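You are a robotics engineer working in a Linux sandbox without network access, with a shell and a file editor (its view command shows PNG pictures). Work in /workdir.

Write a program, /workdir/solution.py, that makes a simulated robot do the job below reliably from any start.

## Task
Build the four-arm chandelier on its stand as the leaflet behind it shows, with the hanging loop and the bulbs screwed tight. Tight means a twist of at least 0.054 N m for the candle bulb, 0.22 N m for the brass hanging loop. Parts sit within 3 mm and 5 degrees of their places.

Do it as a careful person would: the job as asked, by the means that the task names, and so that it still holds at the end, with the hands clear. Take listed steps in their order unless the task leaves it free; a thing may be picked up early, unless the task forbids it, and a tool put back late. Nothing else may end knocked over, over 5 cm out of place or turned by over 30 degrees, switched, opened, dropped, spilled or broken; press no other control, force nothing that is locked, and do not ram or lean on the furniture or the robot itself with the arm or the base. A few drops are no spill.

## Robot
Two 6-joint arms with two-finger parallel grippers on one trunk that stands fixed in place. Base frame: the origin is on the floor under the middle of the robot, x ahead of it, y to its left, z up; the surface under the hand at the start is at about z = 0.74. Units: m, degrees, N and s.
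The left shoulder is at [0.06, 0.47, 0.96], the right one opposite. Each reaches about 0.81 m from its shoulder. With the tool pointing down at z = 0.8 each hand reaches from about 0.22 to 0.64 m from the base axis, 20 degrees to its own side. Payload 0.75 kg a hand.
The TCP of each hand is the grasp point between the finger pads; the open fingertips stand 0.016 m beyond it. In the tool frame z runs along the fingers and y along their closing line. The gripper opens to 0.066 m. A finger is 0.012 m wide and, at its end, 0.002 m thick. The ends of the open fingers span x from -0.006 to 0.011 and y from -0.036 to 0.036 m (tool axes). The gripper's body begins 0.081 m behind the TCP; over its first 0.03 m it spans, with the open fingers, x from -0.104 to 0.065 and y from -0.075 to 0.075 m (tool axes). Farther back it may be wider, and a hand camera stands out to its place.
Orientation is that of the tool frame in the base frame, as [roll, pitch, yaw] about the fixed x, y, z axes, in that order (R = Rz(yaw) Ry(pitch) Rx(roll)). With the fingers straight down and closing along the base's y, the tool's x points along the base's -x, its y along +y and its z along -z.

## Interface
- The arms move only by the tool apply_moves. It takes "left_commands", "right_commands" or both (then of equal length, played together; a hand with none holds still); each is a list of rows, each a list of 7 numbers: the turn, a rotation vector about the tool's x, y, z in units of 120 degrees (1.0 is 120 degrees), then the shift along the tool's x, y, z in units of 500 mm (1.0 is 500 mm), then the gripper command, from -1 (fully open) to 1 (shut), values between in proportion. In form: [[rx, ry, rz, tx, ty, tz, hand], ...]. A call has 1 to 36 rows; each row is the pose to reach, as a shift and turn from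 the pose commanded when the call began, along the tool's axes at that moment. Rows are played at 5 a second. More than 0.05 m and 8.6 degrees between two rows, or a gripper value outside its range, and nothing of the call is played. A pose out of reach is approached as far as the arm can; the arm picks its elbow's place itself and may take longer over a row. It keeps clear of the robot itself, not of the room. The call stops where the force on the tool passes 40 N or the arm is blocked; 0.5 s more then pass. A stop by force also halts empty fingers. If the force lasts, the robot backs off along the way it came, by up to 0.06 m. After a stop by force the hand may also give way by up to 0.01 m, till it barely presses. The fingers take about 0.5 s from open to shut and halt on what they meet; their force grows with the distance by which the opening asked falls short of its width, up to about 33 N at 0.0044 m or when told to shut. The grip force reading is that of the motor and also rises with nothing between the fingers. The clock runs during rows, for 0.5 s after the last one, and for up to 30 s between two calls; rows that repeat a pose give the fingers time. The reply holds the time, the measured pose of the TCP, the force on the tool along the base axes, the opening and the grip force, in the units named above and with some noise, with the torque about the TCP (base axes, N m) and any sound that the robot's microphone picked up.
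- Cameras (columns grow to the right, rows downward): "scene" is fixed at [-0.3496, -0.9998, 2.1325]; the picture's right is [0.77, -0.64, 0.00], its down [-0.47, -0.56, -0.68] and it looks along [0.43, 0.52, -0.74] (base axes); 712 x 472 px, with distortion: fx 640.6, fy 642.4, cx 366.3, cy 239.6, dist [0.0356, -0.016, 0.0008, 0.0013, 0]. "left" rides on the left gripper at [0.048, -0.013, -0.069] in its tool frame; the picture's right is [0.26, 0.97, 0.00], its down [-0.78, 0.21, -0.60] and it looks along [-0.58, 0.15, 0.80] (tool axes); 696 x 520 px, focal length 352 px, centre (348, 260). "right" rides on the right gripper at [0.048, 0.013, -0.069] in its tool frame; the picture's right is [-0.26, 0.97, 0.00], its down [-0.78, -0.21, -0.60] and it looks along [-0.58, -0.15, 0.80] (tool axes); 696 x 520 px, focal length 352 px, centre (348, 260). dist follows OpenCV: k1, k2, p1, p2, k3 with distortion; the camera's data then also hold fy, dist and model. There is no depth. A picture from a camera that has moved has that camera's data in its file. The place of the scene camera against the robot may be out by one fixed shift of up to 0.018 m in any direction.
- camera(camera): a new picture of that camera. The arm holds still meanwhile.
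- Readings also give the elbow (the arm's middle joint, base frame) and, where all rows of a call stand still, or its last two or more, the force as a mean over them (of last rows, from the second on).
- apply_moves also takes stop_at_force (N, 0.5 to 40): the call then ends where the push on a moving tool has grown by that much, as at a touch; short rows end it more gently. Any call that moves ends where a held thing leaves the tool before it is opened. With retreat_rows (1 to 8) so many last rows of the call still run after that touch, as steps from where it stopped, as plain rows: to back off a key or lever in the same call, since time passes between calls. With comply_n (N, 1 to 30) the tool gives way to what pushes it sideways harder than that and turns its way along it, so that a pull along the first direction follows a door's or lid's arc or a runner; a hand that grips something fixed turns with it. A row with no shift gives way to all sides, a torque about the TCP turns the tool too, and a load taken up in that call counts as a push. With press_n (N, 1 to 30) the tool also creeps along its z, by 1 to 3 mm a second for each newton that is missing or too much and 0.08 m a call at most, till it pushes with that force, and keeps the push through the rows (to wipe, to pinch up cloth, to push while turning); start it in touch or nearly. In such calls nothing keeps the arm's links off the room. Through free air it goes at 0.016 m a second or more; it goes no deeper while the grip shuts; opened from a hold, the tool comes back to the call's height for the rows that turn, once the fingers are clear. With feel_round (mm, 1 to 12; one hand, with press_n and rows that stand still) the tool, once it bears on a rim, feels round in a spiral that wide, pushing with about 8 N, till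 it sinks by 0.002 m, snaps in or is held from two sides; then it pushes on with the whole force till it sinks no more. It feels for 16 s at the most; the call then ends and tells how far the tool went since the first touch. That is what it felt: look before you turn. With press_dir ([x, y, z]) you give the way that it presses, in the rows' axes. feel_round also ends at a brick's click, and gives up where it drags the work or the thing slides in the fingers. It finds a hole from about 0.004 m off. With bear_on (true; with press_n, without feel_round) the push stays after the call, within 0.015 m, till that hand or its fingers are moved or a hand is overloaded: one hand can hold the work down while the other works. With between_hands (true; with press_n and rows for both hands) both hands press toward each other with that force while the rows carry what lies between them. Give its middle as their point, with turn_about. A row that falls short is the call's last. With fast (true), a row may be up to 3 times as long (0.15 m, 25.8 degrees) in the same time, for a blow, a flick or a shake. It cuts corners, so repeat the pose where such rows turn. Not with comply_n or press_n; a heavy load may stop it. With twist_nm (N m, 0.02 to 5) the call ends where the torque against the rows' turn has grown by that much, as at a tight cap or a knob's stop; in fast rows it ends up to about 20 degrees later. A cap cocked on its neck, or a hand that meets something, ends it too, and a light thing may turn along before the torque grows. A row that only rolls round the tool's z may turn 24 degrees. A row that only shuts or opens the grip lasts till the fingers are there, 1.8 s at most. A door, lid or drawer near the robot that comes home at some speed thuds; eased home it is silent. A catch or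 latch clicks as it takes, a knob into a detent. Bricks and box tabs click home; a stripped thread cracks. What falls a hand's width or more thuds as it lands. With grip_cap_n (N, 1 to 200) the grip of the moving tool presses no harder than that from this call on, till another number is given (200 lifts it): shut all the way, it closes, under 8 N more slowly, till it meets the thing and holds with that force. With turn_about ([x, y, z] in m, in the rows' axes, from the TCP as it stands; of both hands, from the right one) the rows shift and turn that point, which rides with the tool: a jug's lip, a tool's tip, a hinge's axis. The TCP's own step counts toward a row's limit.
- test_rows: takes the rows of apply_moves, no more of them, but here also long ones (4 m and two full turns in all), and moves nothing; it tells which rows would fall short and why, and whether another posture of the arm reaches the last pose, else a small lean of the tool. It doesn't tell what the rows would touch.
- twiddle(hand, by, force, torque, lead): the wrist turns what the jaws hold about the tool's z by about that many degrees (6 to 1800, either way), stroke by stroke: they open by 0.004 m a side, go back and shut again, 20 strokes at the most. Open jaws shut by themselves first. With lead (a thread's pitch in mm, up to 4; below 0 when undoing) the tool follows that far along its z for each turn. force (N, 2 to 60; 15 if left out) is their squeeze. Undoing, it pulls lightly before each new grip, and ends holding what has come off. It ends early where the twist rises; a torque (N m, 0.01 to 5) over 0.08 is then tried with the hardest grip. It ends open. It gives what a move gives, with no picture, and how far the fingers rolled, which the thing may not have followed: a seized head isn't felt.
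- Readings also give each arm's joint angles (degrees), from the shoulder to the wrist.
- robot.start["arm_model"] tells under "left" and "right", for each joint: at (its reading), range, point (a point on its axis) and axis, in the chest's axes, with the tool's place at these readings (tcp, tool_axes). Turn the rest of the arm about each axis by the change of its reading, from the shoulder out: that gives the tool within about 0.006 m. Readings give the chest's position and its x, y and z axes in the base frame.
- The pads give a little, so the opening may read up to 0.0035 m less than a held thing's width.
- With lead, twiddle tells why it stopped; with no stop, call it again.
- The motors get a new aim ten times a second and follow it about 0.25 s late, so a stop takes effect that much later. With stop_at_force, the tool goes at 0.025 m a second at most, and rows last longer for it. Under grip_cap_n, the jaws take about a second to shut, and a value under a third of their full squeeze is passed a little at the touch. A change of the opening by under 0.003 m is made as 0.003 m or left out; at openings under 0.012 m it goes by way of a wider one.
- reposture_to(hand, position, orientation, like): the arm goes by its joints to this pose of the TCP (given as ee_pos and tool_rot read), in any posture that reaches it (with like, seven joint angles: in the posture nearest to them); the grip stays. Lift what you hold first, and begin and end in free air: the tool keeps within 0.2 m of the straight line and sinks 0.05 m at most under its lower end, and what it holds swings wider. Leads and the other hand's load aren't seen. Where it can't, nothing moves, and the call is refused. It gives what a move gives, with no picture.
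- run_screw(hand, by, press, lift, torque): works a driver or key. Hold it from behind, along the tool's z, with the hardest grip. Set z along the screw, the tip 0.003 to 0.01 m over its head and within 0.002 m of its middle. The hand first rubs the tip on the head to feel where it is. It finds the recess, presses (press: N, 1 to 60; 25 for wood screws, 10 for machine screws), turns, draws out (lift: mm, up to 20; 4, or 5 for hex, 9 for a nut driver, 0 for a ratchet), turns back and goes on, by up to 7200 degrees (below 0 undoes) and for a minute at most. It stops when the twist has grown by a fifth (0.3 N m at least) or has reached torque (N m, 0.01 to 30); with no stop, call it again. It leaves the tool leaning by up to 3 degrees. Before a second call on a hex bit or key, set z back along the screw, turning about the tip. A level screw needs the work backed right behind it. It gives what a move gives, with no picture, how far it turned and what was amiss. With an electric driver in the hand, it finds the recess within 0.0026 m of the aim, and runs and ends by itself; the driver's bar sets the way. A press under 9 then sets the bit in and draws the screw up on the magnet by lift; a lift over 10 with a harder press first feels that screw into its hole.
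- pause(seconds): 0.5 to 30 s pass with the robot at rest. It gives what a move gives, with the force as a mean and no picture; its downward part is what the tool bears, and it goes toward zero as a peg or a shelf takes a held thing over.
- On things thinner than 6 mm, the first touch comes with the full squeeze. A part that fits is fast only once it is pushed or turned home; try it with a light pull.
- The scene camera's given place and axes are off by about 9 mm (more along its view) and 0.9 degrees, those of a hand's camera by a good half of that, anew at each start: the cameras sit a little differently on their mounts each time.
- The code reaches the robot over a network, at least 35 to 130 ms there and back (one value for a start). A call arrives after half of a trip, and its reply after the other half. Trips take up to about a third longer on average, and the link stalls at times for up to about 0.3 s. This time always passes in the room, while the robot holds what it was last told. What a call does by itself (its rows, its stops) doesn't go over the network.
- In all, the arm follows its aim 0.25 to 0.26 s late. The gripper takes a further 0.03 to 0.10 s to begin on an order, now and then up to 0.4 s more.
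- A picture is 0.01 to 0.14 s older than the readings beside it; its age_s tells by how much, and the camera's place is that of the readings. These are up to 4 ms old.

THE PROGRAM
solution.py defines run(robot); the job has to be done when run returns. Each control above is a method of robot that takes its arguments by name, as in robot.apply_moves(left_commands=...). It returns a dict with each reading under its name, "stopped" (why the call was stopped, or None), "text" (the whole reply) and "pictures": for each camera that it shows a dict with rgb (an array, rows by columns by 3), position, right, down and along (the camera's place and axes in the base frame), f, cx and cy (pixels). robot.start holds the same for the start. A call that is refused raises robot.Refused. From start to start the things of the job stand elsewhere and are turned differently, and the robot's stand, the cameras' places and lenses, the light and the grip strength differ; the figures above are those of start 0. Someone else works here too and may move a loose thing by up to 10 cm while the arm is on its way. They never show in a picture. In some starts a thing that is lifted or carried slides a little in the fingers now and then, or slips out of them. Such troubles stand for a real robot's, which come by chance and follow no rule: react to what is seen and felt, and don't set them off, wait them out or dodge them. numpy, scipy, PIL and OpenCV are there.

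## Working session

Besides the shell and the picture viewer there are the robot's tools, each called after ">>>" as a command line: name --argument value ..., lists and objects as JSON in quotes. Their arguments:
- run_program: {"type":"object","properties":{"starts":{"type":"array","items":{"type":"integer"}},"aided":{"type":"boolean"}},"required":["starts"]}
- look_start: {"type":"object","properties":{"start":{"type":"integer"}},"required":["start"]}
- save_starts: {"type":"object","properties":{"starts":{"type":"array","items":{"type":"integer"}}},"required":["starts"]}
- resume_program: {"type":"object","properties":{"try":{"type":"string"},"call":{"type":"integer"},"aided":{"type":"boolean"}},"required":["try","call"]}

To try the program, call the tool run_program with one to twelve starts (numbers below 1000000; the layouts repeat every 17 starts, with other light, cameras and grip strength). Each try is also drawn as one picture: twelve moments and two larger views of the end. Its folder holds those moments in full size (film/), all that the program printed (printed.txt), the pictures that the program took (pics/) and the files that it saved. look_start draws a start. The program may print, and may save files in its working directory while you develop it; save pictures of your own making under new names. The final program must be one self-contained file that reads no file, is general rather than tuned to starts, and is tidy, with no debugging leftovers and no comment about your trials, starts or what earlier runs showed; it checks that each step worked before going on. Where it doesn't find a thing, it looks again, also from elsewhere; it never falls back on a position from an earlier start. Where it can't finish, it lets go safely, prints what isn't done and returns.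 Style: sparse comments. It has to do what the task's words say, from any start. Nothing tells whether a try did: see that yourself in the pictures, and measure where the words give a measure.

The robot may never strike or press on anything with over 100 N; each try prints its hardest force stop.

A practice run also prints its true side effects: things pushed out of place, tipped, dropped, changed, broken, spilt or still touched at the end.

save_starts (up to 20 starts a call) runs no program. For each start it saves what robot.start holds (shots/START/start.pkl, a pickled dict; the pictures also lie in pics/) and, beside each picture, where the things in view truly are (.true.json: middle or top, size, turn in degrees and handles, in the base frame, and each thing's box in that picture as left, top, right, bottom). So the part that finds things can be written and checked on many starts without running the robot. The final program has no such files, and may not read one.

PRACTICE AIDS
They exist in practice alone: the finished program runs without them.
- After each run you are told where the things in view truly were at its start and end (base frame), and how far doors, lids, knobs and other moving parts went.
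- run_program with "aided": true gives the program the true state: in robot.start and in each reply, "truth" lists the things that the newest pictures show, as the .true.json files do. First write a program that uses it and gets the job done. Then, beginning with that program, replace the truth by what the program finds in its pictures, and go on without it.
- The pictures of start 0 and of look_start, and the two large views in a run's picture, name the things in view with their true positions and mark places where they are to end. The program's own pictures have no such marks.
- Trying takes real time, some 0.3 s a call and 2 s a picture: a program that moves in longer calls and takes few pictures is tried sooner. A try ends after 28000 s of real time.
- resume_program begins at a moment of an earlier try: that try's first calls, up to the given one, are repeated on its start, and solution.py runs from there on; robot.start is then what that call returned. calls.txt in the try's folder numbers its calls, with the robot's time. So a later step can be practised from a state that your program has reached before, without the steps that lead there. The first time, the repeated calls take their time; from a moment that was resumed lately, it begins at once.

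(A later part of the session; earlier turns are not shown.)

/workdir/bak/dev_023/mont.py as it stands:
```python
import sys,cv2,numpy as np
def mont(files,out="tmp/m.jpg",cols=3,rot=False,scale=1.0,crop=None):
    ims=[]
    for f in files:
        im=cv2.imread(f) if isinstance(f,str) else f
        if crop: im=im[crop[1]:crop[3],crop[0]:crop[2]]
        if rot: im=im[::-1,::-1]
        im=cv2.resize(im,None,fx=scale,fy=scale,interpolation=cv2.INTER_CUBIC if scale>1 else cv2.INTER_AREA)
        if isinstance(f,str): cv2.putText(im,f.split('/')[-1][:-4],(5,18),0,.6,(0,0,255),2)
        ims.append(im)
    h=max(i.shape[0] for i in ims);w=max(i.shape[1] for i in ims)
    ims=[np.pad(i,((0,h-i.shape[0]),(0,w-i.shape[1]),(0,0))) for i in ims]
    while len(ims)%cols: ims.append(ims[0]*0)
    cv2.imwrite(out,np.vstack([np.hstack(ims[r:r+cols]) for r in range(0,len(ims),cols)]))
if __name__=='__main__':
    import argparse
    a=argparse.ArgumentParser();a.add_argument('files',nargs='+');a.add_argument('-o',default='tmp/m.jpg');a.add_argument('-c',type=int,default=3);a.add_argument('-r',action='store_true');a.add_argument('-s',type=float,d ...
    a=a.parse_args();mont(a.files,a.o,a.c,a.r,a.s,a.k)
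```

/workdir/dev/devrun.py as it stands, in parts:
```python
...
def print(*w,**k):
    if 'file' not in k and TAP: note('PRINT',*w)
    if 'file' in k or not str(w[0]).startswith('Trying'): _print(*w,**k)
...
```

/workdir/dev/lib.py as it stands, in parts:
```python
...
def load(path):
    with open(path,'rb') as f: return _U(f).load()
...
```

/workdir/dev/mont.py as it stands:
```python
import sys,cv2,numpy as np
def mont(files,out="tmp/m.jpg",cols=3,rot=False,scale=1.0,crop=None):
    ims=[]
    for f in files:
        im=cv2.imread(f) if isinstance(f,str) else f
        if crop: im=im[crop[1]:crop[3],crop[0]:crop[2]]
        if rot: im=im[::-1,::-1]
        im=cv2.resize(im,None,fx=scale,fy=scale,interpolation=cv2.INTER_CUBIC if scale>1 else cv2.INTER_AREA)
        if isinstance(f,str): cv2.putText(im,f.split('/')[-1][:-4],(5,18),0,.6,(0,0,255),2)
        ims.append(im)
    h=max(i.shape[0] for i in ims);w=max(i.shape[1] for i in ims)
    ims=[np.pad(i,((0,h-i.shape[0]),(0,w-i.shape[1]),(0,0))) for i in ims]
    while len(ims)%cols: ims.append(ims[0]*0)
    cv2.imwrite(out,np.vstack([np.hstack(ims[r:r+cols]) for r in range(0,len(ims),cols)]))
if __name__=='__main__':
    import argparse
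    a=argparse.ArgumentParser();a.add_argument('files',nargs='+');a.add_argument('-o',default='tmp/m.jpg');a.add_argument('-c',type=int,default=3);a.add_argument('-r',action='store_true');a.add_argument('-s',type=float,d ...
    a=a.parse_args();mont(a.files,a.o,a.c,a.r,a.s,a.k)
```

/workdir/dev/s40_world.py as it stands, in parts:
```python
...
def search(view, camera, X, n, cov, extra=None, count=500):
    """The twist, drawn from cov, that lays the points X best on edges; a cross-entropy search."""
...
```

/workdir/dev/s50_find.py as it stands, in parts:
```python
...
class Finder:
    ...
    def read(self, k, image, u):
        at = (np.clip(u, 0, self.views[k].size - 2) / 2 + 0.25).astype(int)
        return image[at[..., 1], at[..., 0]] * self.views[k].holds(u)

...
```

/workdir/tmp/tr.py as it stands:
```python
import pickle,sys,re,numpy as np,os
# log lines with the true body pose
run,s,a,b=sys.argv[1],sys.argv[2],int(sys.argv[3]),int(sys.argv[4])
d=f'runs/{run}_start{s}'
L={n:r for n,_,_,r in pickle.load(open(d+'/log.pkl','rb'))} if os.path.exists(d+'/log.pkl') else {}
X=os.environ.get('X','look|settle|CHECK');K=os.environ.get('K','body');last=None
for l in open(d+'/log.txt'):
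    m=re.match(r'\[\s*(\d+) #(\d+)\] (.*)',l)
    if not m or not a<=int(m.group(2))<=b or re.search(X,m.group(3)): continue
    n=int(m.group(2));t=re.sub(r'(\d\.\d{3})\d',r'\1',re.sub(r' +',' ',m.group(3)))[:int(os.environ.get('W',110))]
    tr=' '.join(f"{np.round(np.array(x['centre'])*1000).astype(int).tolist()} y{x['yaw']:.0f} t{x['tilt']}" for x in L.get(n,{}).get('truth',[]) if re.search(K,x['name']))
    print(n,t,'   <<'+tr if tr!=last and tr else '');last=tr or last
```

```bash
cd /workdir; for k in arm plate baluster bead loop pan sleeve bulb; do echo -n "$k: "; for s in 1 3 4 6 7 8 10 14 15 16; do awk -v k=$k '/CHECKPOINT mount/{m=$5} /CHECKPOINT (body|room)/{m=""} /deliver/{f=($NF=="fit")} /CHECKPOINT/{for(i=1;i<=NF;i++) if($i=="mount") m=$(i+1)} $0~" rests "k" " && f && m==k {s=$0; sub(/.*rests [a-z]* /,"",s); gsub(/[\[\]]/," ",s); split(s,a," "); printf "%s%s ", (a[1]>0?"*":""), a[5]}' runs/026_start$s/log.txt; echo -n "| "; done; echo; done; python tmp/tr.py 026 8 349 406; K='body|balu|bead' python tmp/tr.py 026 3 288 369
```

```text
arm: -0.3 -0.4 -0.1 -0.2 | 2.7 -0.3 -0.5 -0.2 1.1 | 0.1 -0.4 -0.1 -0.4 | 0.3 0.9 -0.7 -0.4 | -0.5 -0.2 -0.2 -0.1 | 7.5 -0.3 -0.8 -1.1 -0.3 | -0.1 -0.7 -0.4 1.4 | -0.4 -0.7 -0.9 -0.1 | 0.3 0. -0.3 0.2 | 0.3 | 
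plate: | 1.7 | 1.2 | 1.8 | 1.9 | 0.6 | 1.2 | 7.6 15.9 16.2 15.7 | 1.7 | | 
baluster: | 3.5 3.1 2.8 | 3.7 3.2 2.6 | 1.5 | 1.8 | 2.2 | 2.2 | 16.4 16.5 16.1 | 2.1 | | 
bead: | 0.6 | 3. 3.3 3.9 | 0.8 | 5.1 4.8 4.5 | 4.4 4.9 5. | 1.2 | 16.1 15.5 15.8 | 0.8 | | 
loop: | -1.4 | 0.1 | 0.9 | 3.1 1.5 | 0.9 | 0.4 | | 6.6 | | 
pan: | -0. -0.3 1. -0.2 | -0.4 -0.4 -1.2 -0.4 | -1.3 0.2 1. -0.3 | 0.7 -0. 0.8 -0.4 | -0.5 -0.1 -0.8 -0.2 | 1.4 -1.3 -2.9 0.1 | | | | 
sleeve: | 0.8 0.6 2.2 0.8 | 0.4 1.5 | 1.2 1.3 2.8 3.2 3. 0.4 | 2.3 0.4 | 1.4 1.5 1.6 1.3 | 2.3 1.8 -0.3 1.1 | | | | 
bulb: | 1.6 4.1 0. *-10.9 *-10.1 2.5 3.8 3.4 | | 1.6 | | 2.4 | 3.6 -6.3 *0. *2.1 0. *0. *0. 4.9 3.7 3.1 2.6 | | | | 
349 rests baluster 0 0.765 [ 0.1 -0.3 2.2 0.1 0.2 0. ] 
349 plan bead left cost 3.263 take 0.058 grip 5 put 
352 grasp bead support 0.892 moved [-3.5 0.6 0. 0. -0. -0. ] 
356 shut 0.000 width 0.032 for 0.033 
358 watch bead 0.958 [-0.7 -0.3 1. -0.1 -1.2 -0. ] 
358 deliver bead left 3.205 put 
360 watch bead 0.928 [ 0.5 -0.1 0.8 -0. 0. -0.2] 
362 down bead height 0.001 drop 0 
365 rests bead 0 0.861 [ 1.7 -0.8 1.5 0.4 -0.1 0.4] 
365 plan bead right cost 0.000 take 0.000 grip 6 fit 
368 grasp bead support 0.880 moved [ 0.2 -0.5 0.6 -0.2 -0.4 3.1] 
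373 shut 0.000 width 0.032 for 0.033 
375 watch bead 0.858 [ 0.5 0.2 0.9 0. -0.6 0.4] 
375 deliver bead right 0.000 fit 
377 watch bead 0.895 [ 0.1 -0. -0. 0.1 0. 0.1] 
377 locate 0.827 
379 watch bead 0.883 [ 0. -0. -0. 0.1 0. 0. ] 
379 locate 0.842 
381 probe bead 0 miss 0.000 depth 0.010 off [-0.001 0.001] w 0.000 
382 sunk bead 0.889 depth 0.009 droop -0.145 off [-0.001 0.001] w 0.000 
383 down bead height 0.001 drop 0 
386 rests bead 0 0.891 [-0.4 1. 4.4 -0.8 -1.1 0. ] 
388 grasp bead support 0.910 moved [ 0.2 0.5 0.4 -0.2 -0.1 -0. ] 
391 shut 0.001 width 0.033 for 0.034 
392 sunk bead 0.925 depth 0.039 droop -0.902 off [-0.001 0.001] w 0.000 
393 down bead height 0.005 drop 0 
396 rests bead 0 0.886 [-0.2 1. 4.9 -0.9 -0.9 0. ] 
398 grasp bead support 0.904 moved [ 0.1 0.5 0. -0.1 -0.2 0. ] 
401 shut 0.000 width 0.033 for 0.034 
402 sunk bead 0.917 depth 0.039 droop -1.096 off [-0. 0.001] w 0.000 
403 down bead height 0.004 drop 0 
406 rests bead 0 0.920 [-0.1 1.5 5. -1.3 -0.7 0. ] 
406 plan loop left cost 3.496 take 0.242 grip 14 put 
288 rests plate 0 0.805 [ 0. 0.2 1.7 -0.1 -0.2 0. ]    <<[372, -150, 848] y-113 t0 [531, -301, 778] y-88 t0 [490, 76, 767] y-48 t0
288 plan baluster right cost 0.000 take 0.000 grip 11 fit 
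290 grasp baluster support 0.723 moved [-0.1 0.3 0. 0.2 0.1 -0.9] 
295 shut 0.001 width 0.045 for 0.045    <<[372, -150, 848] y-113 t0 [531, -301, 778] y-88 t1 [490, 76, 767] y-48 t0
297 watch baluster 0.761 [ 1.2 0.1 0.3 -0.6 0.2 -0.3]    <<[372, -150, 848] y-113 t0 [532, -301, 806] y-88 t2 [490, 76, 767] y-48 t0
297 deliver baluster right 0.000 fit 
299 watch baluster 0.747 [ 0. 0. -0.1 -0.1 -0. 0. ]    <<[372, -150, 848] y-113 t0 [370, -152, 990] y-107 t1 [490, 76, 767] y-48 t0
299 locate 0.826 
301 watch baluster 0.745 [ 0.2 0. -0. 0. 0.2 0. ]    <<[372, -150, 848] y-113 t0 [372, -153, 977] y-107 t1 [490, 76, 767] y-48 t0
301 locate 0.846 
303 probe baluster 0 miss 0.000 depth 0.011 off [0.002 0.001] w 0.000    <<[372, -150, 848] y-113 t0 [371, -151, 959] y-107 t1 [490, 76, 767] y-48 t0
304 sunk baluster 0.778 depth 0.011 droop -0.498 off [0.002 0. ] w 0.000 
305 down baluster height 0.000 drop 0    <<[372, -150, 848] y-113 t0 [372, -151, 878] y-107 t1 [490, 76, 767] y-48 t0
308 rests baluster 0 0.684 [ 0.3 0.6 3.5 -0.8 0.1 -0. ]    <<[372, -150, 848] y-113 t0 [372, -151, 878] y-107 t0 [490, 76, 767] y-48 t0
310 grasp baluster support 0.797 moved [ 0.5 -2.7 -0.2 0.3 0. 0. ] 
314 shut 0.001 width 0.045 for 0.046    <<[372, -150, 848] y-113 t0 [371, -151, 878] y-108 t0 [490, 76, 767] y-48 t0
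315 sunk baluster 0.806 depth 0.092 droop 0.445 off [-0.002 -0.001] w 0.000 
316 down baluster height 0.003 drop 0    <<[372, -150, 848] y-113 t0 [372, -150, 878] y-107 t0 [490, 76, 767] y-48 t0
319 rests baluster 0 0.822 [-0.1 -0.4 3.1 -0.2 0.1 0. ] 
321 grasp baluster support 0.795 moved [-0.1 -0.3 -0.1 -0. 0. -0. ] 
326 shut 0.000 width 0.046 for 0.046    <<[372, -150, 848] y-113 t0 [372, -150, 879] y-107 t0 [490, 76, 767] y-48 t0
327 sunk baluster 0.781 depth 0.091 droop 0.447 off [-0.001 -0.001] w 0.000 
328 down baluster height 0.002 drop 0    <<[372, -150, 848] y-113 t0 [372, -150, 878] y-107 t1 [490, 76, 767] y-48 t0
331 rests baluster 0 0.769 [ 0.3 -0.5 2.8 0.1 0.3 -0. ]    <<[372, -150, 848] y-113 t0 [372, -150, 878] y-107 t0 [490, 76, 767] y-48 t0
331 plan bead left cost 1.548 take 0.543 grip 3 fit 
334 grasp bead support 0.768 moved [-0.1 1.2 0.1 0.4 -0. -0.1] 
339 shut 0.000 width 0.033 for 0.033    <<[372, -150, 848] y-113 t0 [372, -150, 878] y-107 t0 [490, 75, 767] y-48 t1
341 watch bead 0.825 [-0.3 -0.5 -0.7 0.2 -1.9 -0.7]    <<[372, -150, 848] y-113 t0 [372, -150, 878] y-107 t0 [489, 75, 794] y-48 t1
341 deliver bead left 0.916 fit 
343 watch bead 0.832 [ 0.6 0.2 -0.1 -0.1 0.2 0.8]    <<[372, -150, 848] y-113 t0 [372, -150, 878] y-107 t0 [372, -153, 979] y-26 t2
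343 locate 0.658 
345 watch bead 0.818 [ 0.2 0.1 -0.1 -0.1 0.5 0.4]    <<[372, -150, 848] y-113 t0 [372, -150, 878] y-107 t0 [371, -152, 965] y-26 t1
345 locate 0.676 
353 probe bead 0 miss 0.002 depth 0.002 off [-0.002 -0.005] w 0.000    <<[372, -150, 848] y-113 t0 [372, -150, 878] y-107 t0 [373, -157, 958] y-26 t12
354 sunk bead 0.758 depth 0.001 droop 1.270 off [-0.003 -0.005] w 0.000 
357 watch bead 0.606 [-0.5 -0.2 -0.5 0. -0.3 -0.1]    <<[372, -150, 848] y-113 t0 [372, -150, 878] y-107 t0 [373, -152, 972] y-25 t20
357 locate 0.796 
364 probe bead 1 miss 0.002 depth 0.009 off [-0. 0.] w 0.000    <<[372, -150, 848] y-113 t0 [372, -149, 878] y-107 t0 [373, -153, 950] y-27 t15
365 sunk bead 0.735 depth 0.009 droop 1.746 off [-0.001 0.001] w 0.000 
366 down bead height 0.028 drop 0    <<[372, -151, 849] y-113 t0 [373, -150, 879] y-107 t0 [374, -154, 948] y-31 t15
369 rests bead 0 0.730 [-0.5 0.5 0.6 0.1 -0. -0. ]    <<[372, -150, 848] y-113 t0 [373, -150, 878] y-107 t0 [371, -151, 919] y-39 t0
369 plan loop left cost 3.309 take 0.057 grip 3 put 
```

```bash
cd /workdir; grep -E "found (pan|plate)|MISSING" runs/026_start14/log.txt | cut -c1-120 | head -24; python tmp/tr.py 026 14 287 406 | head -70
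```

```text
[  46 #28] found plate [ 0.597 -0.187  0.755] lean 2.3000 yaw 3 score 0.7800
[  46 #28] found pan [ 0.381 -0.174  0.752] lean 0.8000 yaw -2 score 0.7800
[  46 #28] found pan [ 0.492 -0.484  0.739] lean 1.2000 yaw 2 score 0.7600
[  46 #28] found pan [ 0.281 -0.124  0.752] lean 0.4000 yaw -17 score 0.7300
[  46 #28] MISSING pan
[ 126 #54] MISSING pan
[ 175 #80] MISSING pan
[ 294 #129] MISSING pan
[ 591 #323] MISSING plate
[ 591 #323] MISSING pan
[ 603 #329] MISSING plate
[ 603 #329] MISSING pan
[ 647 #353] found plate [0.276 0.088 0.751] lean 23.0000 yaw -2 score 0.9600
[ 647 #353] MISSING pan
[1022 #629] MISSING pan
[1056 #648] MISSING pan
[1088 #666] MISSING pan
[1122 #684] MISSING pan
287 rests arm 0 0.798 [ 0. -0.2 -0.1 0.4 0.1 0.1] 
287 plan plate right cost 0.530 take 0.059 grip 2 fit 
289 grasp plate support 0.683 moved [-1.5 -0. 0. 0. -0. 0. ] 
292 shut 0.000 width 0.052 for 0.052 
294 watch plate 0.792 [-0. 0.2 -0.9 -0.6 -0.8 0.7] 
294 deliver plate right 0.459 fit 
296 watch plate 0.806 [-0. 0. -0. -0.1 -0. 0.1] 
296 locate 0.806 
298 watch plate 0.807 [-0. 0. -0. -0. -0. 0.] 
298 locate 0.820 
300 probe plate 0 miss 0.000 depth 0.009 off [-0.001 0.001] w 0.000 
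301 sunk plate 0.811 depth 0.009 droop -0.330 off [-0.001 0. ] w 0.000 
302 down plate height 0.012 drop 0.012 
305 rests plate 0 0.649 [-0.4 1.1 7.6 -0.8 -0.3 -0. ] 
307 grasp plate support 0.750 moved [-0. 0.1 -0.3 0.3 -0.2 -0. ] 
315 shut 0.005 width 0.061 for 0.053 
317 PRINT Trying again: the plate was not gripped well. 
323 MISSING plate 
323 MISSING pan 
329 MISSING plate 
329 MISSING pan 
353 found plate [0.276 0.088 0.751] lean 23.000 yaw -2 score 0.960 
353 MISSING pan 
353 plan plate right cost 0.542 take 0.097 grip 1 fit 
355 grasp plate support 0.916 moved [-0.6 -0.5 0. -0.1 0. -0.7] 
364 shut 0.002 width 0.051 for 0.052 
366 watch plate 0.829 [-0.3 -0.2 0.9 0.1 -0.3 -0.3] 
366 deliver plate right 0.537 fit 
368 watch plate 0.892 [-0. 0. -0.1 -0.1 0.2 0.1] 
368 locate 0.785 
370 watch plate 0.905 [ 0. 0. -0. -0. 0.1 0.1] 
370 locate 0.769 
378 probe plate 0 miss 0.001 depth 0.011 off [-0. -0.] w 0.000 
379 sunk plate 0.878 depth 0.011 droop 0.050 off [-0. -0.] w 0.000 
380 down plate height 0.013 drop 0 
383 rests plate 0 0.867 [-0.2 -0.5 15.9 0.2 -0.1 0. ] 
385 grasp plate support 0.866 moved [-0. 0.3 0.2 -0. 0.1 0. ] 
388 shut 0.000 width 0.051 for 0.053 
389 sunk plate 0.769 depth 0.090 droop 0.072 off [ 0. -0.] w 0.000 
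390 down plate height 0.014 drop 0 
393 rests plate 0 0.880 [-0.4 -0.3 16.2 -0. 0. 0. ] 
395 grasp plate support 0.893 moved [-0.5 -0.1 0. 0.1 0.1 -0. ] 
401 shut 0.000 width 0.051 for 0.053 
402 sunk plate 0.835 depth 0.090 droop -0.348 off [ 0.001 -0.001] w 0.000 
403 down plate height 0.014 drop 0 
406 rests plate 0 0.827 [-0.8 -0.8 15.7 0.5 -0.5 0. ] 
406 plan baluster right cost 0.184 take 0.073 grip 10 fit 
```

```bash
cd /workdir; python dev/mont.py runs/026_start14/v_{289,296,298,308}.jpg -c 2 -s .8; ls runs/026_start14/v_{28,29,30,31}?.jpg | sed 's/.*v_//' | tr '\n' ' '; ls shots
```

```text
281.jpg 283.jpg 287.jpg 289.jpg 294.jpg 296.jpg 298.jpg 301.jpg 305.jpg 307.jpg 319.jpg 0
1
10
11
12
13
14
15
16
2
3
4
5
6
7
8
9[ WARN:0@0.057] global loadsave.cpp:275 findDecoder imread_('runs/026_start14/v_308.jpg'): can't open/read file: check file path/integrity
Traceback (most recent call last):
  File "/workdir/dev/mont.py", line 18, in <module>
    a=a.parse_args();mont(a.files,a.o,a.c,a.r,a.s,a.k)
                     ~~~~^^^^^^^^^^^^^^^^^^^^^^^^^^^^^
  File "/workdir/dev/mont.py", line 8, in mont
    im=cv2.resize(im,None,fx=scale,fy=scale,interpolation=cv2.INTER_CUBIC if scale>1 else cv2.INTER_AREA)
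cv2.error: OpenCV(4.12.0) /io/opencv/modules/imgproc/src/resize.cpp:4208: error: (-215:Assertion failed) !ssize.empty() in function 'resize'
```

```bash
cd /workdir; python dev/mont.py runs/026_start14/v_{289,294,305,355}.jpg -c 2 -s .8; python - <<'E'
import json,glob
for s in (14,16,4,9):
  f=sorted(glob.glob(f'shots/{s}/pics/*scene*.true.json') or glob.glob(f'shots/{s}/**/*scene*.true.json',recursive=True))[0]
  d=json.load(open(f));d=d if isinstance(d,list) else d.get('things',d)
  print(s,[(t['name'][-5:],t.get('centre'),t.get('tilt')) for t in d if any(k in t['name'] for k in ('pan','plate','body'))])
E
```

```text
14 [(' body', [0.495, -0.055, 0.848], 0), ('p pan', [0.286, -0.128, 0.759], 0), ('p pan', [0.494, -0.489, 0.747], 0), ('p pan', [0.385, -0.179, 0.759], 0), ('p pan', [0.601, -0.193, 0.759], 0), ('plate', [0.279, 0.084, 0.756], 24)]
16 [(' body', [0.342, -0.101, 0.848], 0), ('p pan', [0.324, -0.25, 0.759], 0), ('p pan', [0.399, -0.251, 0.759], 0), ('p pan', [0.474, -0.252, 0.759], 0), ('p pan', [0.582, -0.034, 0.759], 0), ('plate', [0.292, 0.125, 0.758], 0)]
4 [(' body', [0.495, -0.055, 0.848], 0), ('p pan', [0.303, -0.236, 0.759], 0), ('p pan', [0.317, 0.005, 0.759], 0), ('p pan', [0.278, -0.145, 0.756], 33), ('p pan', [0.594, -0.243, 0.759], 0), ('plate', [0.288, 0.089, 0.758], 0)]
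9 [(' body', [0.594, -0.048, 0.848], 0), ('p pan', [0.417, -0.171, 0.759], 0), ('p pan', [0.439, -0.255, 0.759], 0), ('p pan', [0.581, -0.233, 0.759], 0), ('p pan', [0.672, -0.179, 0.759], 0), ('plate', [0.376, 0.066, 0.756], 23)]
```

View /workdir/tmp/m.jpg

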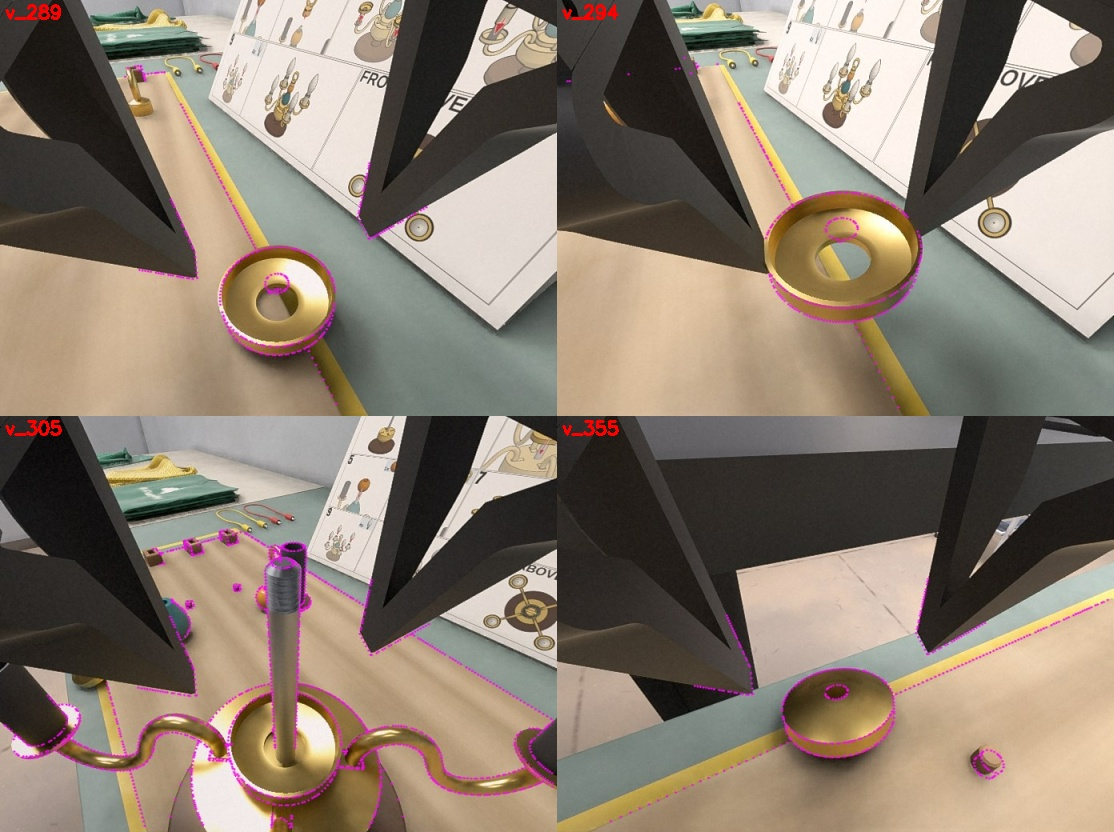

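```bash
cd /workdir; cat tmp/sv.py tmp/fd.py; cat tmp/rl; ls tmp/sv_*; cat dev/s30_pic.py | sed -n 1,95p
```

```text
exec(open('dev/lib.py').read())
for run in sys.argv[1:]:
    S=[snap(run,n) for n in calls(run)[:12]]
    world=S[0][0];H={m.side:m for m in world.belief.members if isinstance(m,Limb)}
    V={s:[v for _,h,v in S if h.side==s] for s in H}
    for s in H:
        for v in V[s]: v.hand=H[s]
    views=[v for p in zip_longest(*V.values()) for v in p if v]
    for v in views: world.absorb(v,tray_hint(v,world.tray))
    for v in views: world.absorb(v);v.gap_maps=None;v.channels=None;v.outlines=v.support=None
    dump((world,views),f'tmp/sv_{run}.pkl');print(run,world.tray.pose()[:3,3])
exec(open('dev/lib.py').read())
DEBUG=bool(os.environ.get('D'))
for run in sys.argv[1:]:
    t0=time.process_time();world,views=load(f'tmp/sv_{run}.pkl');out=[]
    for v in views: Picture.__init__(v,dict(rgb=v.rgb,f=v.f,cx=v.centre[0]+.5,cy=v.centre[1]+.5))
    E=Eyes.__new__(Eyes);E.world=world;E.find(views,apply(world.tray.pose(),grid((-0.21,-0.56),(0.29,0.5))))
    s=int(run.split('start')[1])%17
    d=json.load(open(glob.glob(f'shots/{s}/pics/*scene*.true.json')[0]));d=d if isinstance(d,list) else d.get('things',d)
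    left=[p for p in world.parts if p.known];sc=[]
    for t in d:
        k=NAMES.get(t['name'])
        if not k: continue
        c=np.array(t['centre']);P=[p for p in left if p.kind==k];p=min(P,key=lambda p:norm(p.middle()-c),default=None)
        if p is None or norm(p.middle()-c)>.02: out.append(f"MISS {k}{(c*1000).round()} t{t['tilt']}");continue
        left.remove(p);l=lean(p.pose());l=min(l,180-l) if k in('sleeve','bead') else l;tt=min(t['tilt'],180-t['tilt']) if k in('sleeve','bead') else t['tilt']
        if abs(l-tt)>6: out.append(f"TILT {k}{(c*1000).round()} {t['tilt']}->{l:.0f} s{p.score:.2f}")
        elif p.score<.55: out.append(f"low {k} t{tt} {p.score:.2f}")
        if k=='body': out.append(f"yaw {wrap(heading(p.pose()[:,0])-t['yaw']-45,90):.1f}")
    out+=[f"EXTRA {p.kind}{(p.middle()*1000).round()} l{lean(p.pose()):.0f} s{p.score:.2f}" for p in left if p.kind not in('bulb','loop') or p.score<.55]
    out+=[f'no {p.kind}' for p in world.parts if not p.known and p.kind in('bulb','loop')]
    print(run[4:],f'{time.process_time()-t0:.0f}s',*out,sep=' | ',flush=True)
023_start1
023_start10
023_start11
023_start12
023_start16
023_start2
023_start3
023_start4
023_start5
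023_start6
023_start7
023_start8
tmp/sv_023_start1.pkl
tmp/sv_023_start10.pkl
tmp/sv_023_start11.pkl
tmp/sv_023_start12.pkl
tmp/sv_023_start16.pkl
tmp/sv_023_start2.pkl
tmp/sv_023_start3.pkl
tmp/sv_023_start4.pkl
tmp/sv_023_start5.pkl
tmp/sv_023_start6.pkl
tmp/sv_023_start7.pkl
tmp/sv_023_start8.pkl

# ---------------------------------------------------------------- pictures

def finger_distance(X, width):
    """Distance from points in the tool frame to the two wedge-shaped fingers."""
    back = 0.016 - X[..., 2]
    across = np.abs(X[..., 1]) - width / 2
    thick = np.minimum(0.0013 + 0.41 * back, 0.024)
    ahead = X[..., 0] - np.minimum(0.0083 + 0.21 * back + 0.5 * (back - 0.035).clip(0), 0.03)
    behind = -X[..., 0] - np.minimum(0.0015 + 0.33 * back, 0.026)
    return np.max([-back, -across, (across - thick) * 0.93, ahead * 0.9, behind * 0.95], axis=0)


class Picture:
    def __init__(self, data):
        self.rgb = data["rgb"]
        self.f, self.centre = data["f"], np.array([data["cx"], data["cy"]]) - 0.5
        self.size = np.array(self.rgb.shape[1::-1])
        image = cv2.GaussianBlur(self.rgb.astype(np.float32), (0, 0), 0.7)
        r, g, b = image.transpose(2, 0, 1)
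        self.channels = np.dstack([(r + g + b) / 3, 1.2 * (r - g), 1.2 * ((r + g) / 2 - b)])
        self.gap_maps = None

    def gaps(self, u, normal):
        """Distance in pixels to the nearest edge that runs across each normal."""
        if self.gap_maps is None:
            gain = 1 / np.sqrt(self.channels[..., :1] + 25) / 8
            dx, dy = (cv2.Sobel(self.channels, cv2.CV_32F, *d) * gain for d in ((1, 0), (0, 1)))
            xx, xy, yy = (dx * dx).sum(2), (dx * dy).sum(2), (dy * dy).sum(2)
            angle, strength = np.arctan2(2 * xy, xx - yy) / 2, np.sqrt(xx + yy) * 100
            edges = cv2.Canny((strength * np.cos(angle)).astype(np.int16), (strength * np.sin(angle)).astype(np.int16),
                              30, 55, L2gradient=True) > 0
            blanks = (~edges | (np.abs(wrap(angle / DEG - 15 * k, 180)) > 17) for k in range(12))
            self.gap_maps = np.array([cv2.convertScaleAbs(cv2.distanceTransform(b.astype(np.uint8), cv2.DIST_L2, 3), alpha=4)
                                      for b in blanks])
        bins = np.round(np.arctan2(normal[..., 1], normal[..., 0]) / DEG / 15).astype(int) % 12
        at = (np.clip(u, 0, self.size - 1) + 0.5).astype(int)
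        return np.where(self.holds(u, 0), self.gap_maps[bins, at[..., 1], at[..., 0]] / 4, 99)

    def project(self, camera, X):
        Y = (X - camera[:3, 3]) @ camera[:3, :3]
        return Y[..., :2] / np.maximum(Y[..., 2:], 1e-3) * self.f + self.centre, Y[..., 2]

    def holds(self, u, margin=4):
        return ((u > margin) & (u < self.size - 1 - margin)).all(-1)

    def sample(self, image, u):
        u = u.astype(np.float32)
        return cv2.remap(image, u[..., 0], u[..., 1], cv2.INTER_LINEAR, borderMode=cv2.BORDER_REPLICATE)

    def edges_near(self, u, normal, width):
        """Offset and weight of the best edge along each normal, within about width pixels."""
        radius = int(max(3, np.ceil(2.5 * width)))
        steps = np.arange(-2 * radius - 2, 2 * radius + 3) / 2
        line = u[:, None] + steps[:, None] * normal[:, None]
        side = normal[:, None, ::-1] * [1, -1]
        colour = sum(self.sample(self.channels, line + k * side) for k in (-1.5, 0, 1.5)) / 3
        strength = norm(colour[:, 4:] - colour[:, :-4]) / np.sqrt(colour[:, 2:-2, 0].clip(0) + 25) / 2
        before, here, after, steps = strength[:, :-2], strength[:, 1:-1], strength[:, 2:], steps[3:-3]
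        merit = ((here >= after) & (here > before)) * np.minimum(here, 3) * np.exp(-0.5 * (steps / width) ** 2)
        best = np.arange(len(u)), merit.argmax(1)
        found = (merit[best] > 0) & self.holds(u, 2)
        between = (after - before)[best] / np.maximum((2 * here - before - after)[best], 1e-6) / 4
        return steps[best[1]] + between * found, np.clip(here[best] - 0.25, 0, 1) * found


def hidden(points, eye, blockers):
    """Marches from each point to the eye; blockers are distance functions."""
    span = norm(eye - points)
    way = (eye - points) / span[:, None]
    gone = np.full(len(points), 1.2 * MM)
    blocked = np.zeros(len(points), bool)
    active = np.arange(len(points))
    for step in range(40):
        X = points[active] + way[active] * gone[active, None]
        d = np.min([distance(X) for distance in blockers], axis=0)
        blocked[active] = d < -0.35 * MM
        gone[active] += np.maximum(d, (0.8 + 0.1 * step) * MM)
        active = active[~blocked[active] & (gone[active] < span[active] - 0.01)]
        if not len(active):
            break
    return blocked


def spaced(u, normal, cell):
    """Indices that keep one point per cell and direction."""
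    direction = np.round(np.arctan2(normal[:, 1], normal[:, 0]) / (np.pi / 2)).astype(int) % 4
    cells = (u // cell).astype(int)
    return np.unique((cells[:, 0] * 1000 + cells[:, 1]) * 4 + direction, return_index=True)[1]


def placed(shape, T):
    back = inv(T)
    return lambda X: shape.distance(apply(back, X))
```

```bash
cd /workdir; export OMP_NUM_THREADS=1 OPENBLAS_NUM_THREADS=1; ls -d runs/026_* runs/025_* | sed 's#runs/##' > tmp/rl2; cat tmp/rl2 | xargs -P2 -n1 python tmp/sv.py >/dev/null; cat tmp/rl2 | xargs -P2 -n1 python tmp/fd.py
```

```text
start11 | 26s | yaw -0.8
start0 | 27s | yaw -0.8
start2 | 26s | yaw -0.1
start5 | 28s | low body t0 0.52 | yaw 0.1
start1 | 23s | yaw 0.4
start10 | 27s | yaw 0.0
start13 | 23s | yaw -0.1
start14 | 24s | yaw 0.3
start15 | 24s | yaw -0.0 | low baluster t0 0.53
start16 | 29s | low body t0 0.44 | yaw 2.1 | TILT plate[292. 125. 758.] 0->9 s0.56
start3 | 38s | yaw -0.2
start4 | 31s | low body t0 0.51 | yaw -0.1 | MISS pan[ 278. -145.  756.] t33
start6 | 27s | yaw -0.1
start7 | 30s | yaw -0.5
start8 | 26s | yaw -0.4
start9 | 124s | low body t0 0.50 | yaw 0.3 | low arm t1 0.52 | low arm t1 0.50 | low baluster t0 0.45 | EXTRA loop[647. 145. 777.] l1 s0.52
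```

```bash
cd /workdir; K='plate' W=90 python tmp/tr.py 026 1 384 530 | grep -v locate | head -64
```

```text
384 rests arm 0 0.812 [ 0.1 -0.1 -0.2 0.7 -0.2 0.3]    <<[330, 80, 758] y-90 t0
384 plan plate right cost 0.531 take 0.060 grip 2 fit 
386 grasp plate support 0.905 moved [ 0.1 -0.1 0. 0. -0. -0. ] 
390 shut 0.001 width 0.051 for 0.052 
392 watch plate 0.852 [ 1.9 -0.1 -2.4 0. -0. -0.3]    <<[331, 80, 782] y-90 t0
392 deliver plate right 0.470 fit 
394 watch plate 0.853 [ 0.2 0.1 -0.2 -0. 0.1 -0. ]    <<[364, -162, 966] y-68 t1
396 watch plate 0.870 [ 0. 0. -0.1 0. 0.1 -0.1]    <<[365, -160, 958] y-67 t0
400 probe plate 0 miss 0.001 depth 0.003 off [0. 0.001] w 0.000    <<[366, -160, 947] y-67 t12
401 sunk plate 0.838 depth 0.002 droop 7.051 off [-0.001 -0.001] w 0.000 
404 watch plate 0.848 [ 1.1 -0. -1.8 -0. 12.9 0.1]    <<[366, -159, 959] y-67 t13
404 PRINT Trying again: the plate has slid in the fingers. 
404 deliver plate right 0.747 fit 
406 watch plate 0.864 [-0. 0. -0. 0.1 -0.1 0.3]    <<[365, -161, 968] y7 t0
408 watch plate 0.877 [ 0.1 0. -0.1 0. 0.1 0.1]    <<[362, -159, 957] y8 t0
414 probe plate 0 miss 0.002 depth 0.002 off [0.002 0.001] w 0.000    <<[361, -156, 949] y8 t17
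415 sunk plate 0.824 depth 0.000 droop 9.680 off [-0. -0.] w 0.000 
418 watch plate 0.800 [ 0.8 0.3 -3.4 -0.1 18.3 0.2]    <<[362, -157, 961] y9 t18
418 PRINT Trying again: the plate has slid in the fingers. 
418 deliver plate right 1.775 fit 
420 watch plate 0.805 [-0.2 -0.1 0.1 0.1 -0.1 -0.4]    <<[361, -157, 968] y7 t0
422 watch plate 0.819 [-0.1 -0. 0.1 0. -0. -0. ]    <<[361, -157, 958] y7 t0
424 probe plate 0 miss 0.000 depth 0.001 off [0.002 0.001] w 0.000    <<[361, -155, 950] y7 t9
425 sunk plate 0.848 depth 0.000 droop 5.051 off [-0. -0.001] w 0.000 
428 watch plate 0.810 [ 0.4 0.2 -2.7 -0.1 9.3 -0.1]    <<[360, -156, 959] y7 t10
428 PRINT Trying again: the plate has slid in the fingers. 
428 deliver plate right 2.235 fit 
430 watch plate 0.830 [ 0.3 -0. -0.1 0.1 0.7 0. ]    <<[359, -156, 969] y7 t1
432 watch plate 0.833 [ 0.1 -0. -0. 0.1 0.2 0. ]    <<[361, -156, 960] y7 t0
440 probe plate 0 miss 0.002 depth 0.000 off [0.001 0.001] w 0.000    <<[360, -154, 951] y7 t1
441 sunk plate 0.830 depth 0.001 droop -0.757 off [0.001 0.001] w 0.000 
444 watch plate 0.836 [-0.2 -0. 0.3 0. 0.1 -0.1]    <<[360, -156, 961] y7 t0
446 probe plate 1 miss 0.000 depth 0.001 off [0.001 0. ] w 0.000    <<[361, -155, 951] y7 t2
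447 sunk plate 0.841 depth 0.001 droop -0.074 off [0. 0.] w 0.000 
450 watch plate 0.849 [-0.3 0.2 -0.3 -0.1 1.8 -0.2]    <<[361, -156, 960] y7 t2
456 probe plate 2 miss 0.001 depth 0.001 off [ 0.001 -0.001] w 0.000    <<[362, -155, 951] y6 t0
457 sunk plate 0.862 depth 0.001 droop -0.664 off [-0. -0.001] w 0.000 
460 watch plate 0.868 [-0.1 0.2 0.1 -0.1 0.2 -0. ]    <<[362, -156, 960] y7 t0
465 probe plate 3 miss 0.001 depth 0.001 off [ 0.003 -0. ] w 0.000    <<[362, -153, 951] y7 t1
466 sunk plate 0.887 depth 0.001 droop -0.821 off [ 0.003 -0. ] w 0.000 
469 watch plate 0.865 [-0.3 0.1 -0.2 -0. 0.3 0. ]    <<[360, -155, 958] y7 t2
472 probe plate 4 miss 0.000 depth 0.001 off [0. 0.001] w 0.000    <<[360, -155, 951] y7 t2
473 sunk plate 0.882 depth 0.001 droop -0.138 off [-0.001 0.001] w 0.000 
476 watch plate 0.867 [ 0.1 0.2 -0.5 -0. 0.9 -0. ]    <<[361, -156, 960] y7 t2
480 probe plate 5 miss 0.000 depth 0.001 off [ 0.001 -0.001] w 0.000    <<[363, -154, 951] y6 t1
481 sunk plate 0.905 depth 0.001 droop -0.731 off [ 0.001 -0.001] w 0.000 
484 watch plate 0.909 [ 0.2 0.1 -0.2 -0. 0.4 0.1]    <<[360, -154, 958] y7 t1
488 probe plate 6 miss 0.001 depth 0.001 off [0.001 0.001] w 0.000    <<[361, -153, 951] y7 t0
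489 sunk plate 0.874 depth 0.001 droop -0.691 off [0.001 0.001] w 0.000 
492 watch plate 0.880 [ 0.1 0. -0. -0. 0.2 -0.1]    <<[360, -155, 960] y7 t1
500 probe plate 7 miss 0.001 depth 0.001 off [ 0. -0.] w 0.000    <<[362, -154, 951] y6 t1
501 sunk plate 0.879 depth 0.001 droop -1.326 off [ 0. -0.001] w 0.000 
504 watch plate 0.886 [-0. 0. -0. -0. 0. 0.]    <<[362, -156, 959] y7 t1
506 probe plate 8 miss 0.000 depth 0.001 off [ 0.001 -0.001] w 0.000    <<[362, -153, 951] y7 t1
507 sunk plate 0.890 depth 0.001 droop -0.809 off [ 0.001 -0.001] w 0.000 
510 watch plate 0.884 [ 0. 0. -0. -0. 0.1 -0.1]    <<[359, -154, 961] y7 t1
514 probe plate 9 miss 0.001 depth 0.001 off [0.001 0.001] w 0.000    <<[361, -153, 951] y7 t1
515 sunk plate 0.883 depth 0.001 droop -1.108 off [0.001 0.001] w 0.000 
516 PRINT Trying again: the plate does not go on.    <<[362, -153, 973] y6 t1
522 found body [ 0.369 -0.16 0.752] lean 0.200 yaw 5 score 0.620    <<[363, -152, 977] y6 t1
522 deliver plate right inf None 
522 set down plate 1.127 
527 PRINT Trying again: the plate cannot be brought to its place as it is held.    <<[521, -207, 758] y-146 t180
```

```bash
cd /workdir; K='body' W=130 X='settle|CHECK|watch|sunk' python tmp/tr.py 026 1 392 448 | head -40; python dev/mont.py runs/026_start1/v_{396,401,408,432}.jpg -c 2 -s 1
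```

```text
392  look 392 right tra0.78 pla0.85 bea0.96 loo0.91    <<[365, -162, 848] y-40 t0
392 deliver plate right 0.470 fit 
394  look 394 right tra0.68 bod0.78 arm0.72 arm0.83 pla0.85 bal0.92 loo0.87 pan0.71 pan0.71 
394 locate 0.778 
396  look 396 right tra0.74 bod0.81 arm0.81 arm0.84 arm0.78 pla0.87 bal0.91 bea0.83 loo0.83 pan0.72 pan0.75 
396 locate 0.823 
400 probe plate 0 miss 0.001 depth 0.003 off [0. 0.001] w 0.000 
401  look 401 right tra0.85 bod0.86 arm0.80 arm0.84 arm0.76 pla0.84 bal0.90 bea0.88 loo0.89 pan0.70 pan0.73 
404  look 404 right tra0.79 bod0.86 arm0.82 arm0.86 arm0.80 pla0.85 bal0.92 bea0.86 loo0.89 pan0.72 pan0.74 
404 locate 0.837 
404 PRINT Trying again: the plate has slid in the fingers. 
404 deliver plate right 0.747 fit 
406  look 406 right tra0.59 bod0.84 arm0.72 arm0.80 pla0.86 bea0.82 
406 locate 0.748 
408  look 408 right tra0.56 bod0.87 arm0.71 arm0.82 pla0.88 bea0.81 
408 locate 0.751 
414 probe plate 0 miss 0.002 depth 0.002 off [0.002 0.001] w 0.000 
415  look 415 right tra0.55 bod0.87 arm0.75 arm0.84 pla0.41 bea0.80 
415  look 415 right tra0.55 bod0.88 arm0.75 arm0.84 pla0.82 bea0.82 
418  look 418 right tra0.56 bod0.89 arm0.74 arm0.81 pla0.40 bea0.83 
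418  look 418 right tra0.56 bod0.89 arm0.74 arm0.81 pla0.80 bea0.83 
418 locate 0.764 
418 PRINT Trying again: the plate has slid in the fingers. 
418 deliver plate right 1.775 fit 
420  look 420 right tra0.61 bod0.89 arm0.84 arm0.87 pla0.81 bal0.90 bea0.86 
420 locate 0.860 
422  look 422 right tra0.58 bod0.81 arm0.86 arm0.88 pla0.82 bal0.94 bea0.87 
422 locate 0.875 
424 probe plate 0 miss 0.000 depth 0.001 off [0.002 0.001] w 0.000 
425  look 425 right tra0.57 bod0.87 arm0.85 arm0.88 pla0.85 bal0.92 bea0.90 
428  look 428 right tra0.56 bod0.90 arm0.84 arm0.87 pla0.81 bal0.91 bea0.88 
428 locate 0.865 
428 PRINT Trying again: the plate has slid in the fingers. 
428 deliver plate right 2.235 fit 
430  look 430 right tra0.54 bod0.89 arm0.94 arm0.92 pla0.83 bal0.98 
430 locate 0.919 
432  look 432 right tra0.55 bod0.82 arm0.91 arm0.91 pla0.83 bal0.96 
432 locate 0.912 
440 probe plate 0 miss 0.002 depth 0.000 off [0.001 0.001] w 0.000 
441  look 441 right tra0.54 bod0.75 arm0.92 arm0.88 pla0.83 bal0.95 
```

View /workdir/tmp/m.jpg

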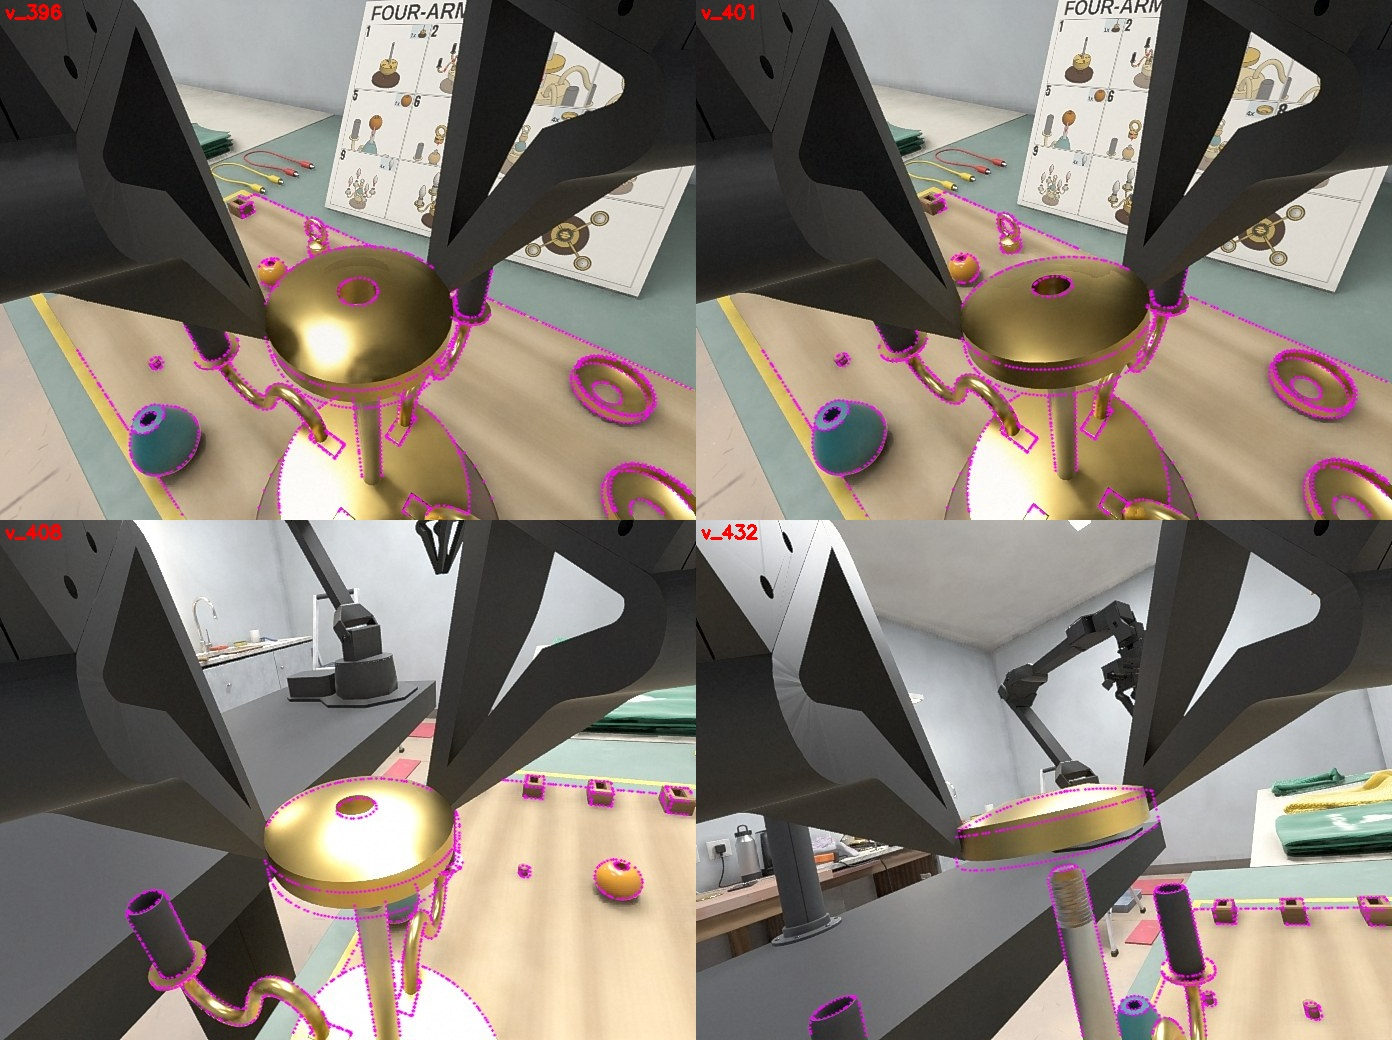

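```bash
cd /workdir; python - <<'E'
import cv2,numpy as np,glob
ims=[]
import re
for run,n in (('026_start1',392),('026_start1',401),('026_start1',408),('026_start1',432),('026_start3',278),('026_start8',315)):
    if not glob.glob(f'runs/{run}/v_{n}.jpg'):
        n=int(re.search(r'#(\d+)\] watch plate[^\n]*\n[^\n]*\n[^\n]*deliver plate right \S+ fit',open(f'runs/{run}/log.txt').read()).group(1))
    im=cv2.imread(f'runs/{run}/v_{n}.jpg');c=im[220:420,240:490]
    ims.append(cv2.resize(c,None,fx=2,fy=2,interpolation=cv2.INTER_CUBIC))
cv2.imwrite('tmp/m.jpg',np.vstack([np.hstack(ims[:3]),np.hstack(ims[3:])]))
E
sed -n 1,201p dev/s10_solids.py | grep -n "class Lathe" -A62
```

```text
28:class Lathe(Solid):
29-    """A profile of (radius, height) in mm, from below outward and up, turned about z."""
30-    CELL, MARGIN = 0.25 * MM, 40 * MM
31-
32-    def __init__(self, *strokes, at=(0, 0, 0), hidden=()):
33-        super().__init__()
34-        self.at = np.array(at) * MM
35-        curves = [self.curve(np.array(s, float) * MM) for s in strokes]
36-        self.outline = np.vstack([c[0] for c in curves])
37-        for k, (line, normal) in enumerate(curves):
38-            if np.ptp(line[:, 1]) > 0.5 * MM and line[:, 0].max() > 0:
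39-                ring = self.ring(48)
40-                self.add_sheet(self.spun(line, ring) + self.at, self.spun(normal, ring))
41-            following = curves[(k + 1) % len(curves)][1][0]
42-            if line[-1, 0] > MM and normal[-1] @ following < 0.9 and k not in hidden:
43-                ring = self.ring(int(line[-1, 0] * 6500) + 16)
44-                self.add_edge(self.spun(line[-1:], ring)[0] + self.at,
45-                              self.spun(unit(normal[-1:] + following), ring)[0], np.cross(UP, ring))
46-        self.table = None
47-
48-    @staticmethod
49-    def curve(knots):
50-        s = np.r_[0, np.cumsum(norm(np.diff(knots, axis=0)))]
51-        t = np.linspace(0, s[-1], int(s[-1] / MM) + 2)
52-        spline = CubicSpline(s, knots)
53-        return spline(t), unit(spline(t, 1))[:, ::-1] * [1, -1]
54-
55-    @staticmethod
56-    def ring(count):
57-        a = np.arange(count) * 2 * np.pi / count
58-        return np.c_[np.cos(a), np.sin(a), 0 * a]
59-
60-    @staticmethod
61-    def spun(line, ring):
62-        return line[:, None, :1] * ring + line[:, None, 1:] * UP
63-
64-    def distance(self, X):
65-        if self.table is None:
66-            self.low = np.array([self.outline[:, 0].max(), 0]) * -1 + [0, self.outline[:, 1].min()] - self.MARGIN
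67-            size = ((self.outline.max(0) + self.MARGIN - self.low) / self.CELL).astype(int)
68-            inside = np.zeros(size[::-1], np.uint8)
69-            for mirror in (1, -1):
70-                corners = (self.outline * [mirror, 1] - self.low) / self.CELL
71-                cv2.fillPoly(inside, [np.round(corners).astype(np.int32)], 1)
72-            outer, inner = (cv2.distanceTransform(m, cv2.DIST_L2, 5) for m in (1 - inside, inside))
73-            self.table = (outer - inner + 0.5).T * self.CELL
74-        X = X - self.at
75-        return lookup(self.table, self.low, self.CELL, np.hypot(X[..., 0], X[..., 1]), X[..., 2])
76-
77-
78-class Tube(Solid):
79-    """A round bar bent through (x, z) points in mm."""
80-    CELL, MARGIN = 0.5 * MM, 40 * MM
81-
82-    def __init__(self, knots, radius):
83-        super().__init__()
84-        self.radius = radius * MM
85-        self.line, across = Lathe.curve(np.array(knots, float) * MM)
86-        ring = Lathe.ring(20)
87-        normals = np.insert(across, 1, 0, 1)[:, None] * ring[:, :1] + ring[:, 1:2] * [0, 1, 0]
88-        self.add_sheet(np.insert(self.line, 1, 0, 1)[:, None] + normals * self.radius, normals)
89-        self.table = None
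90-
```

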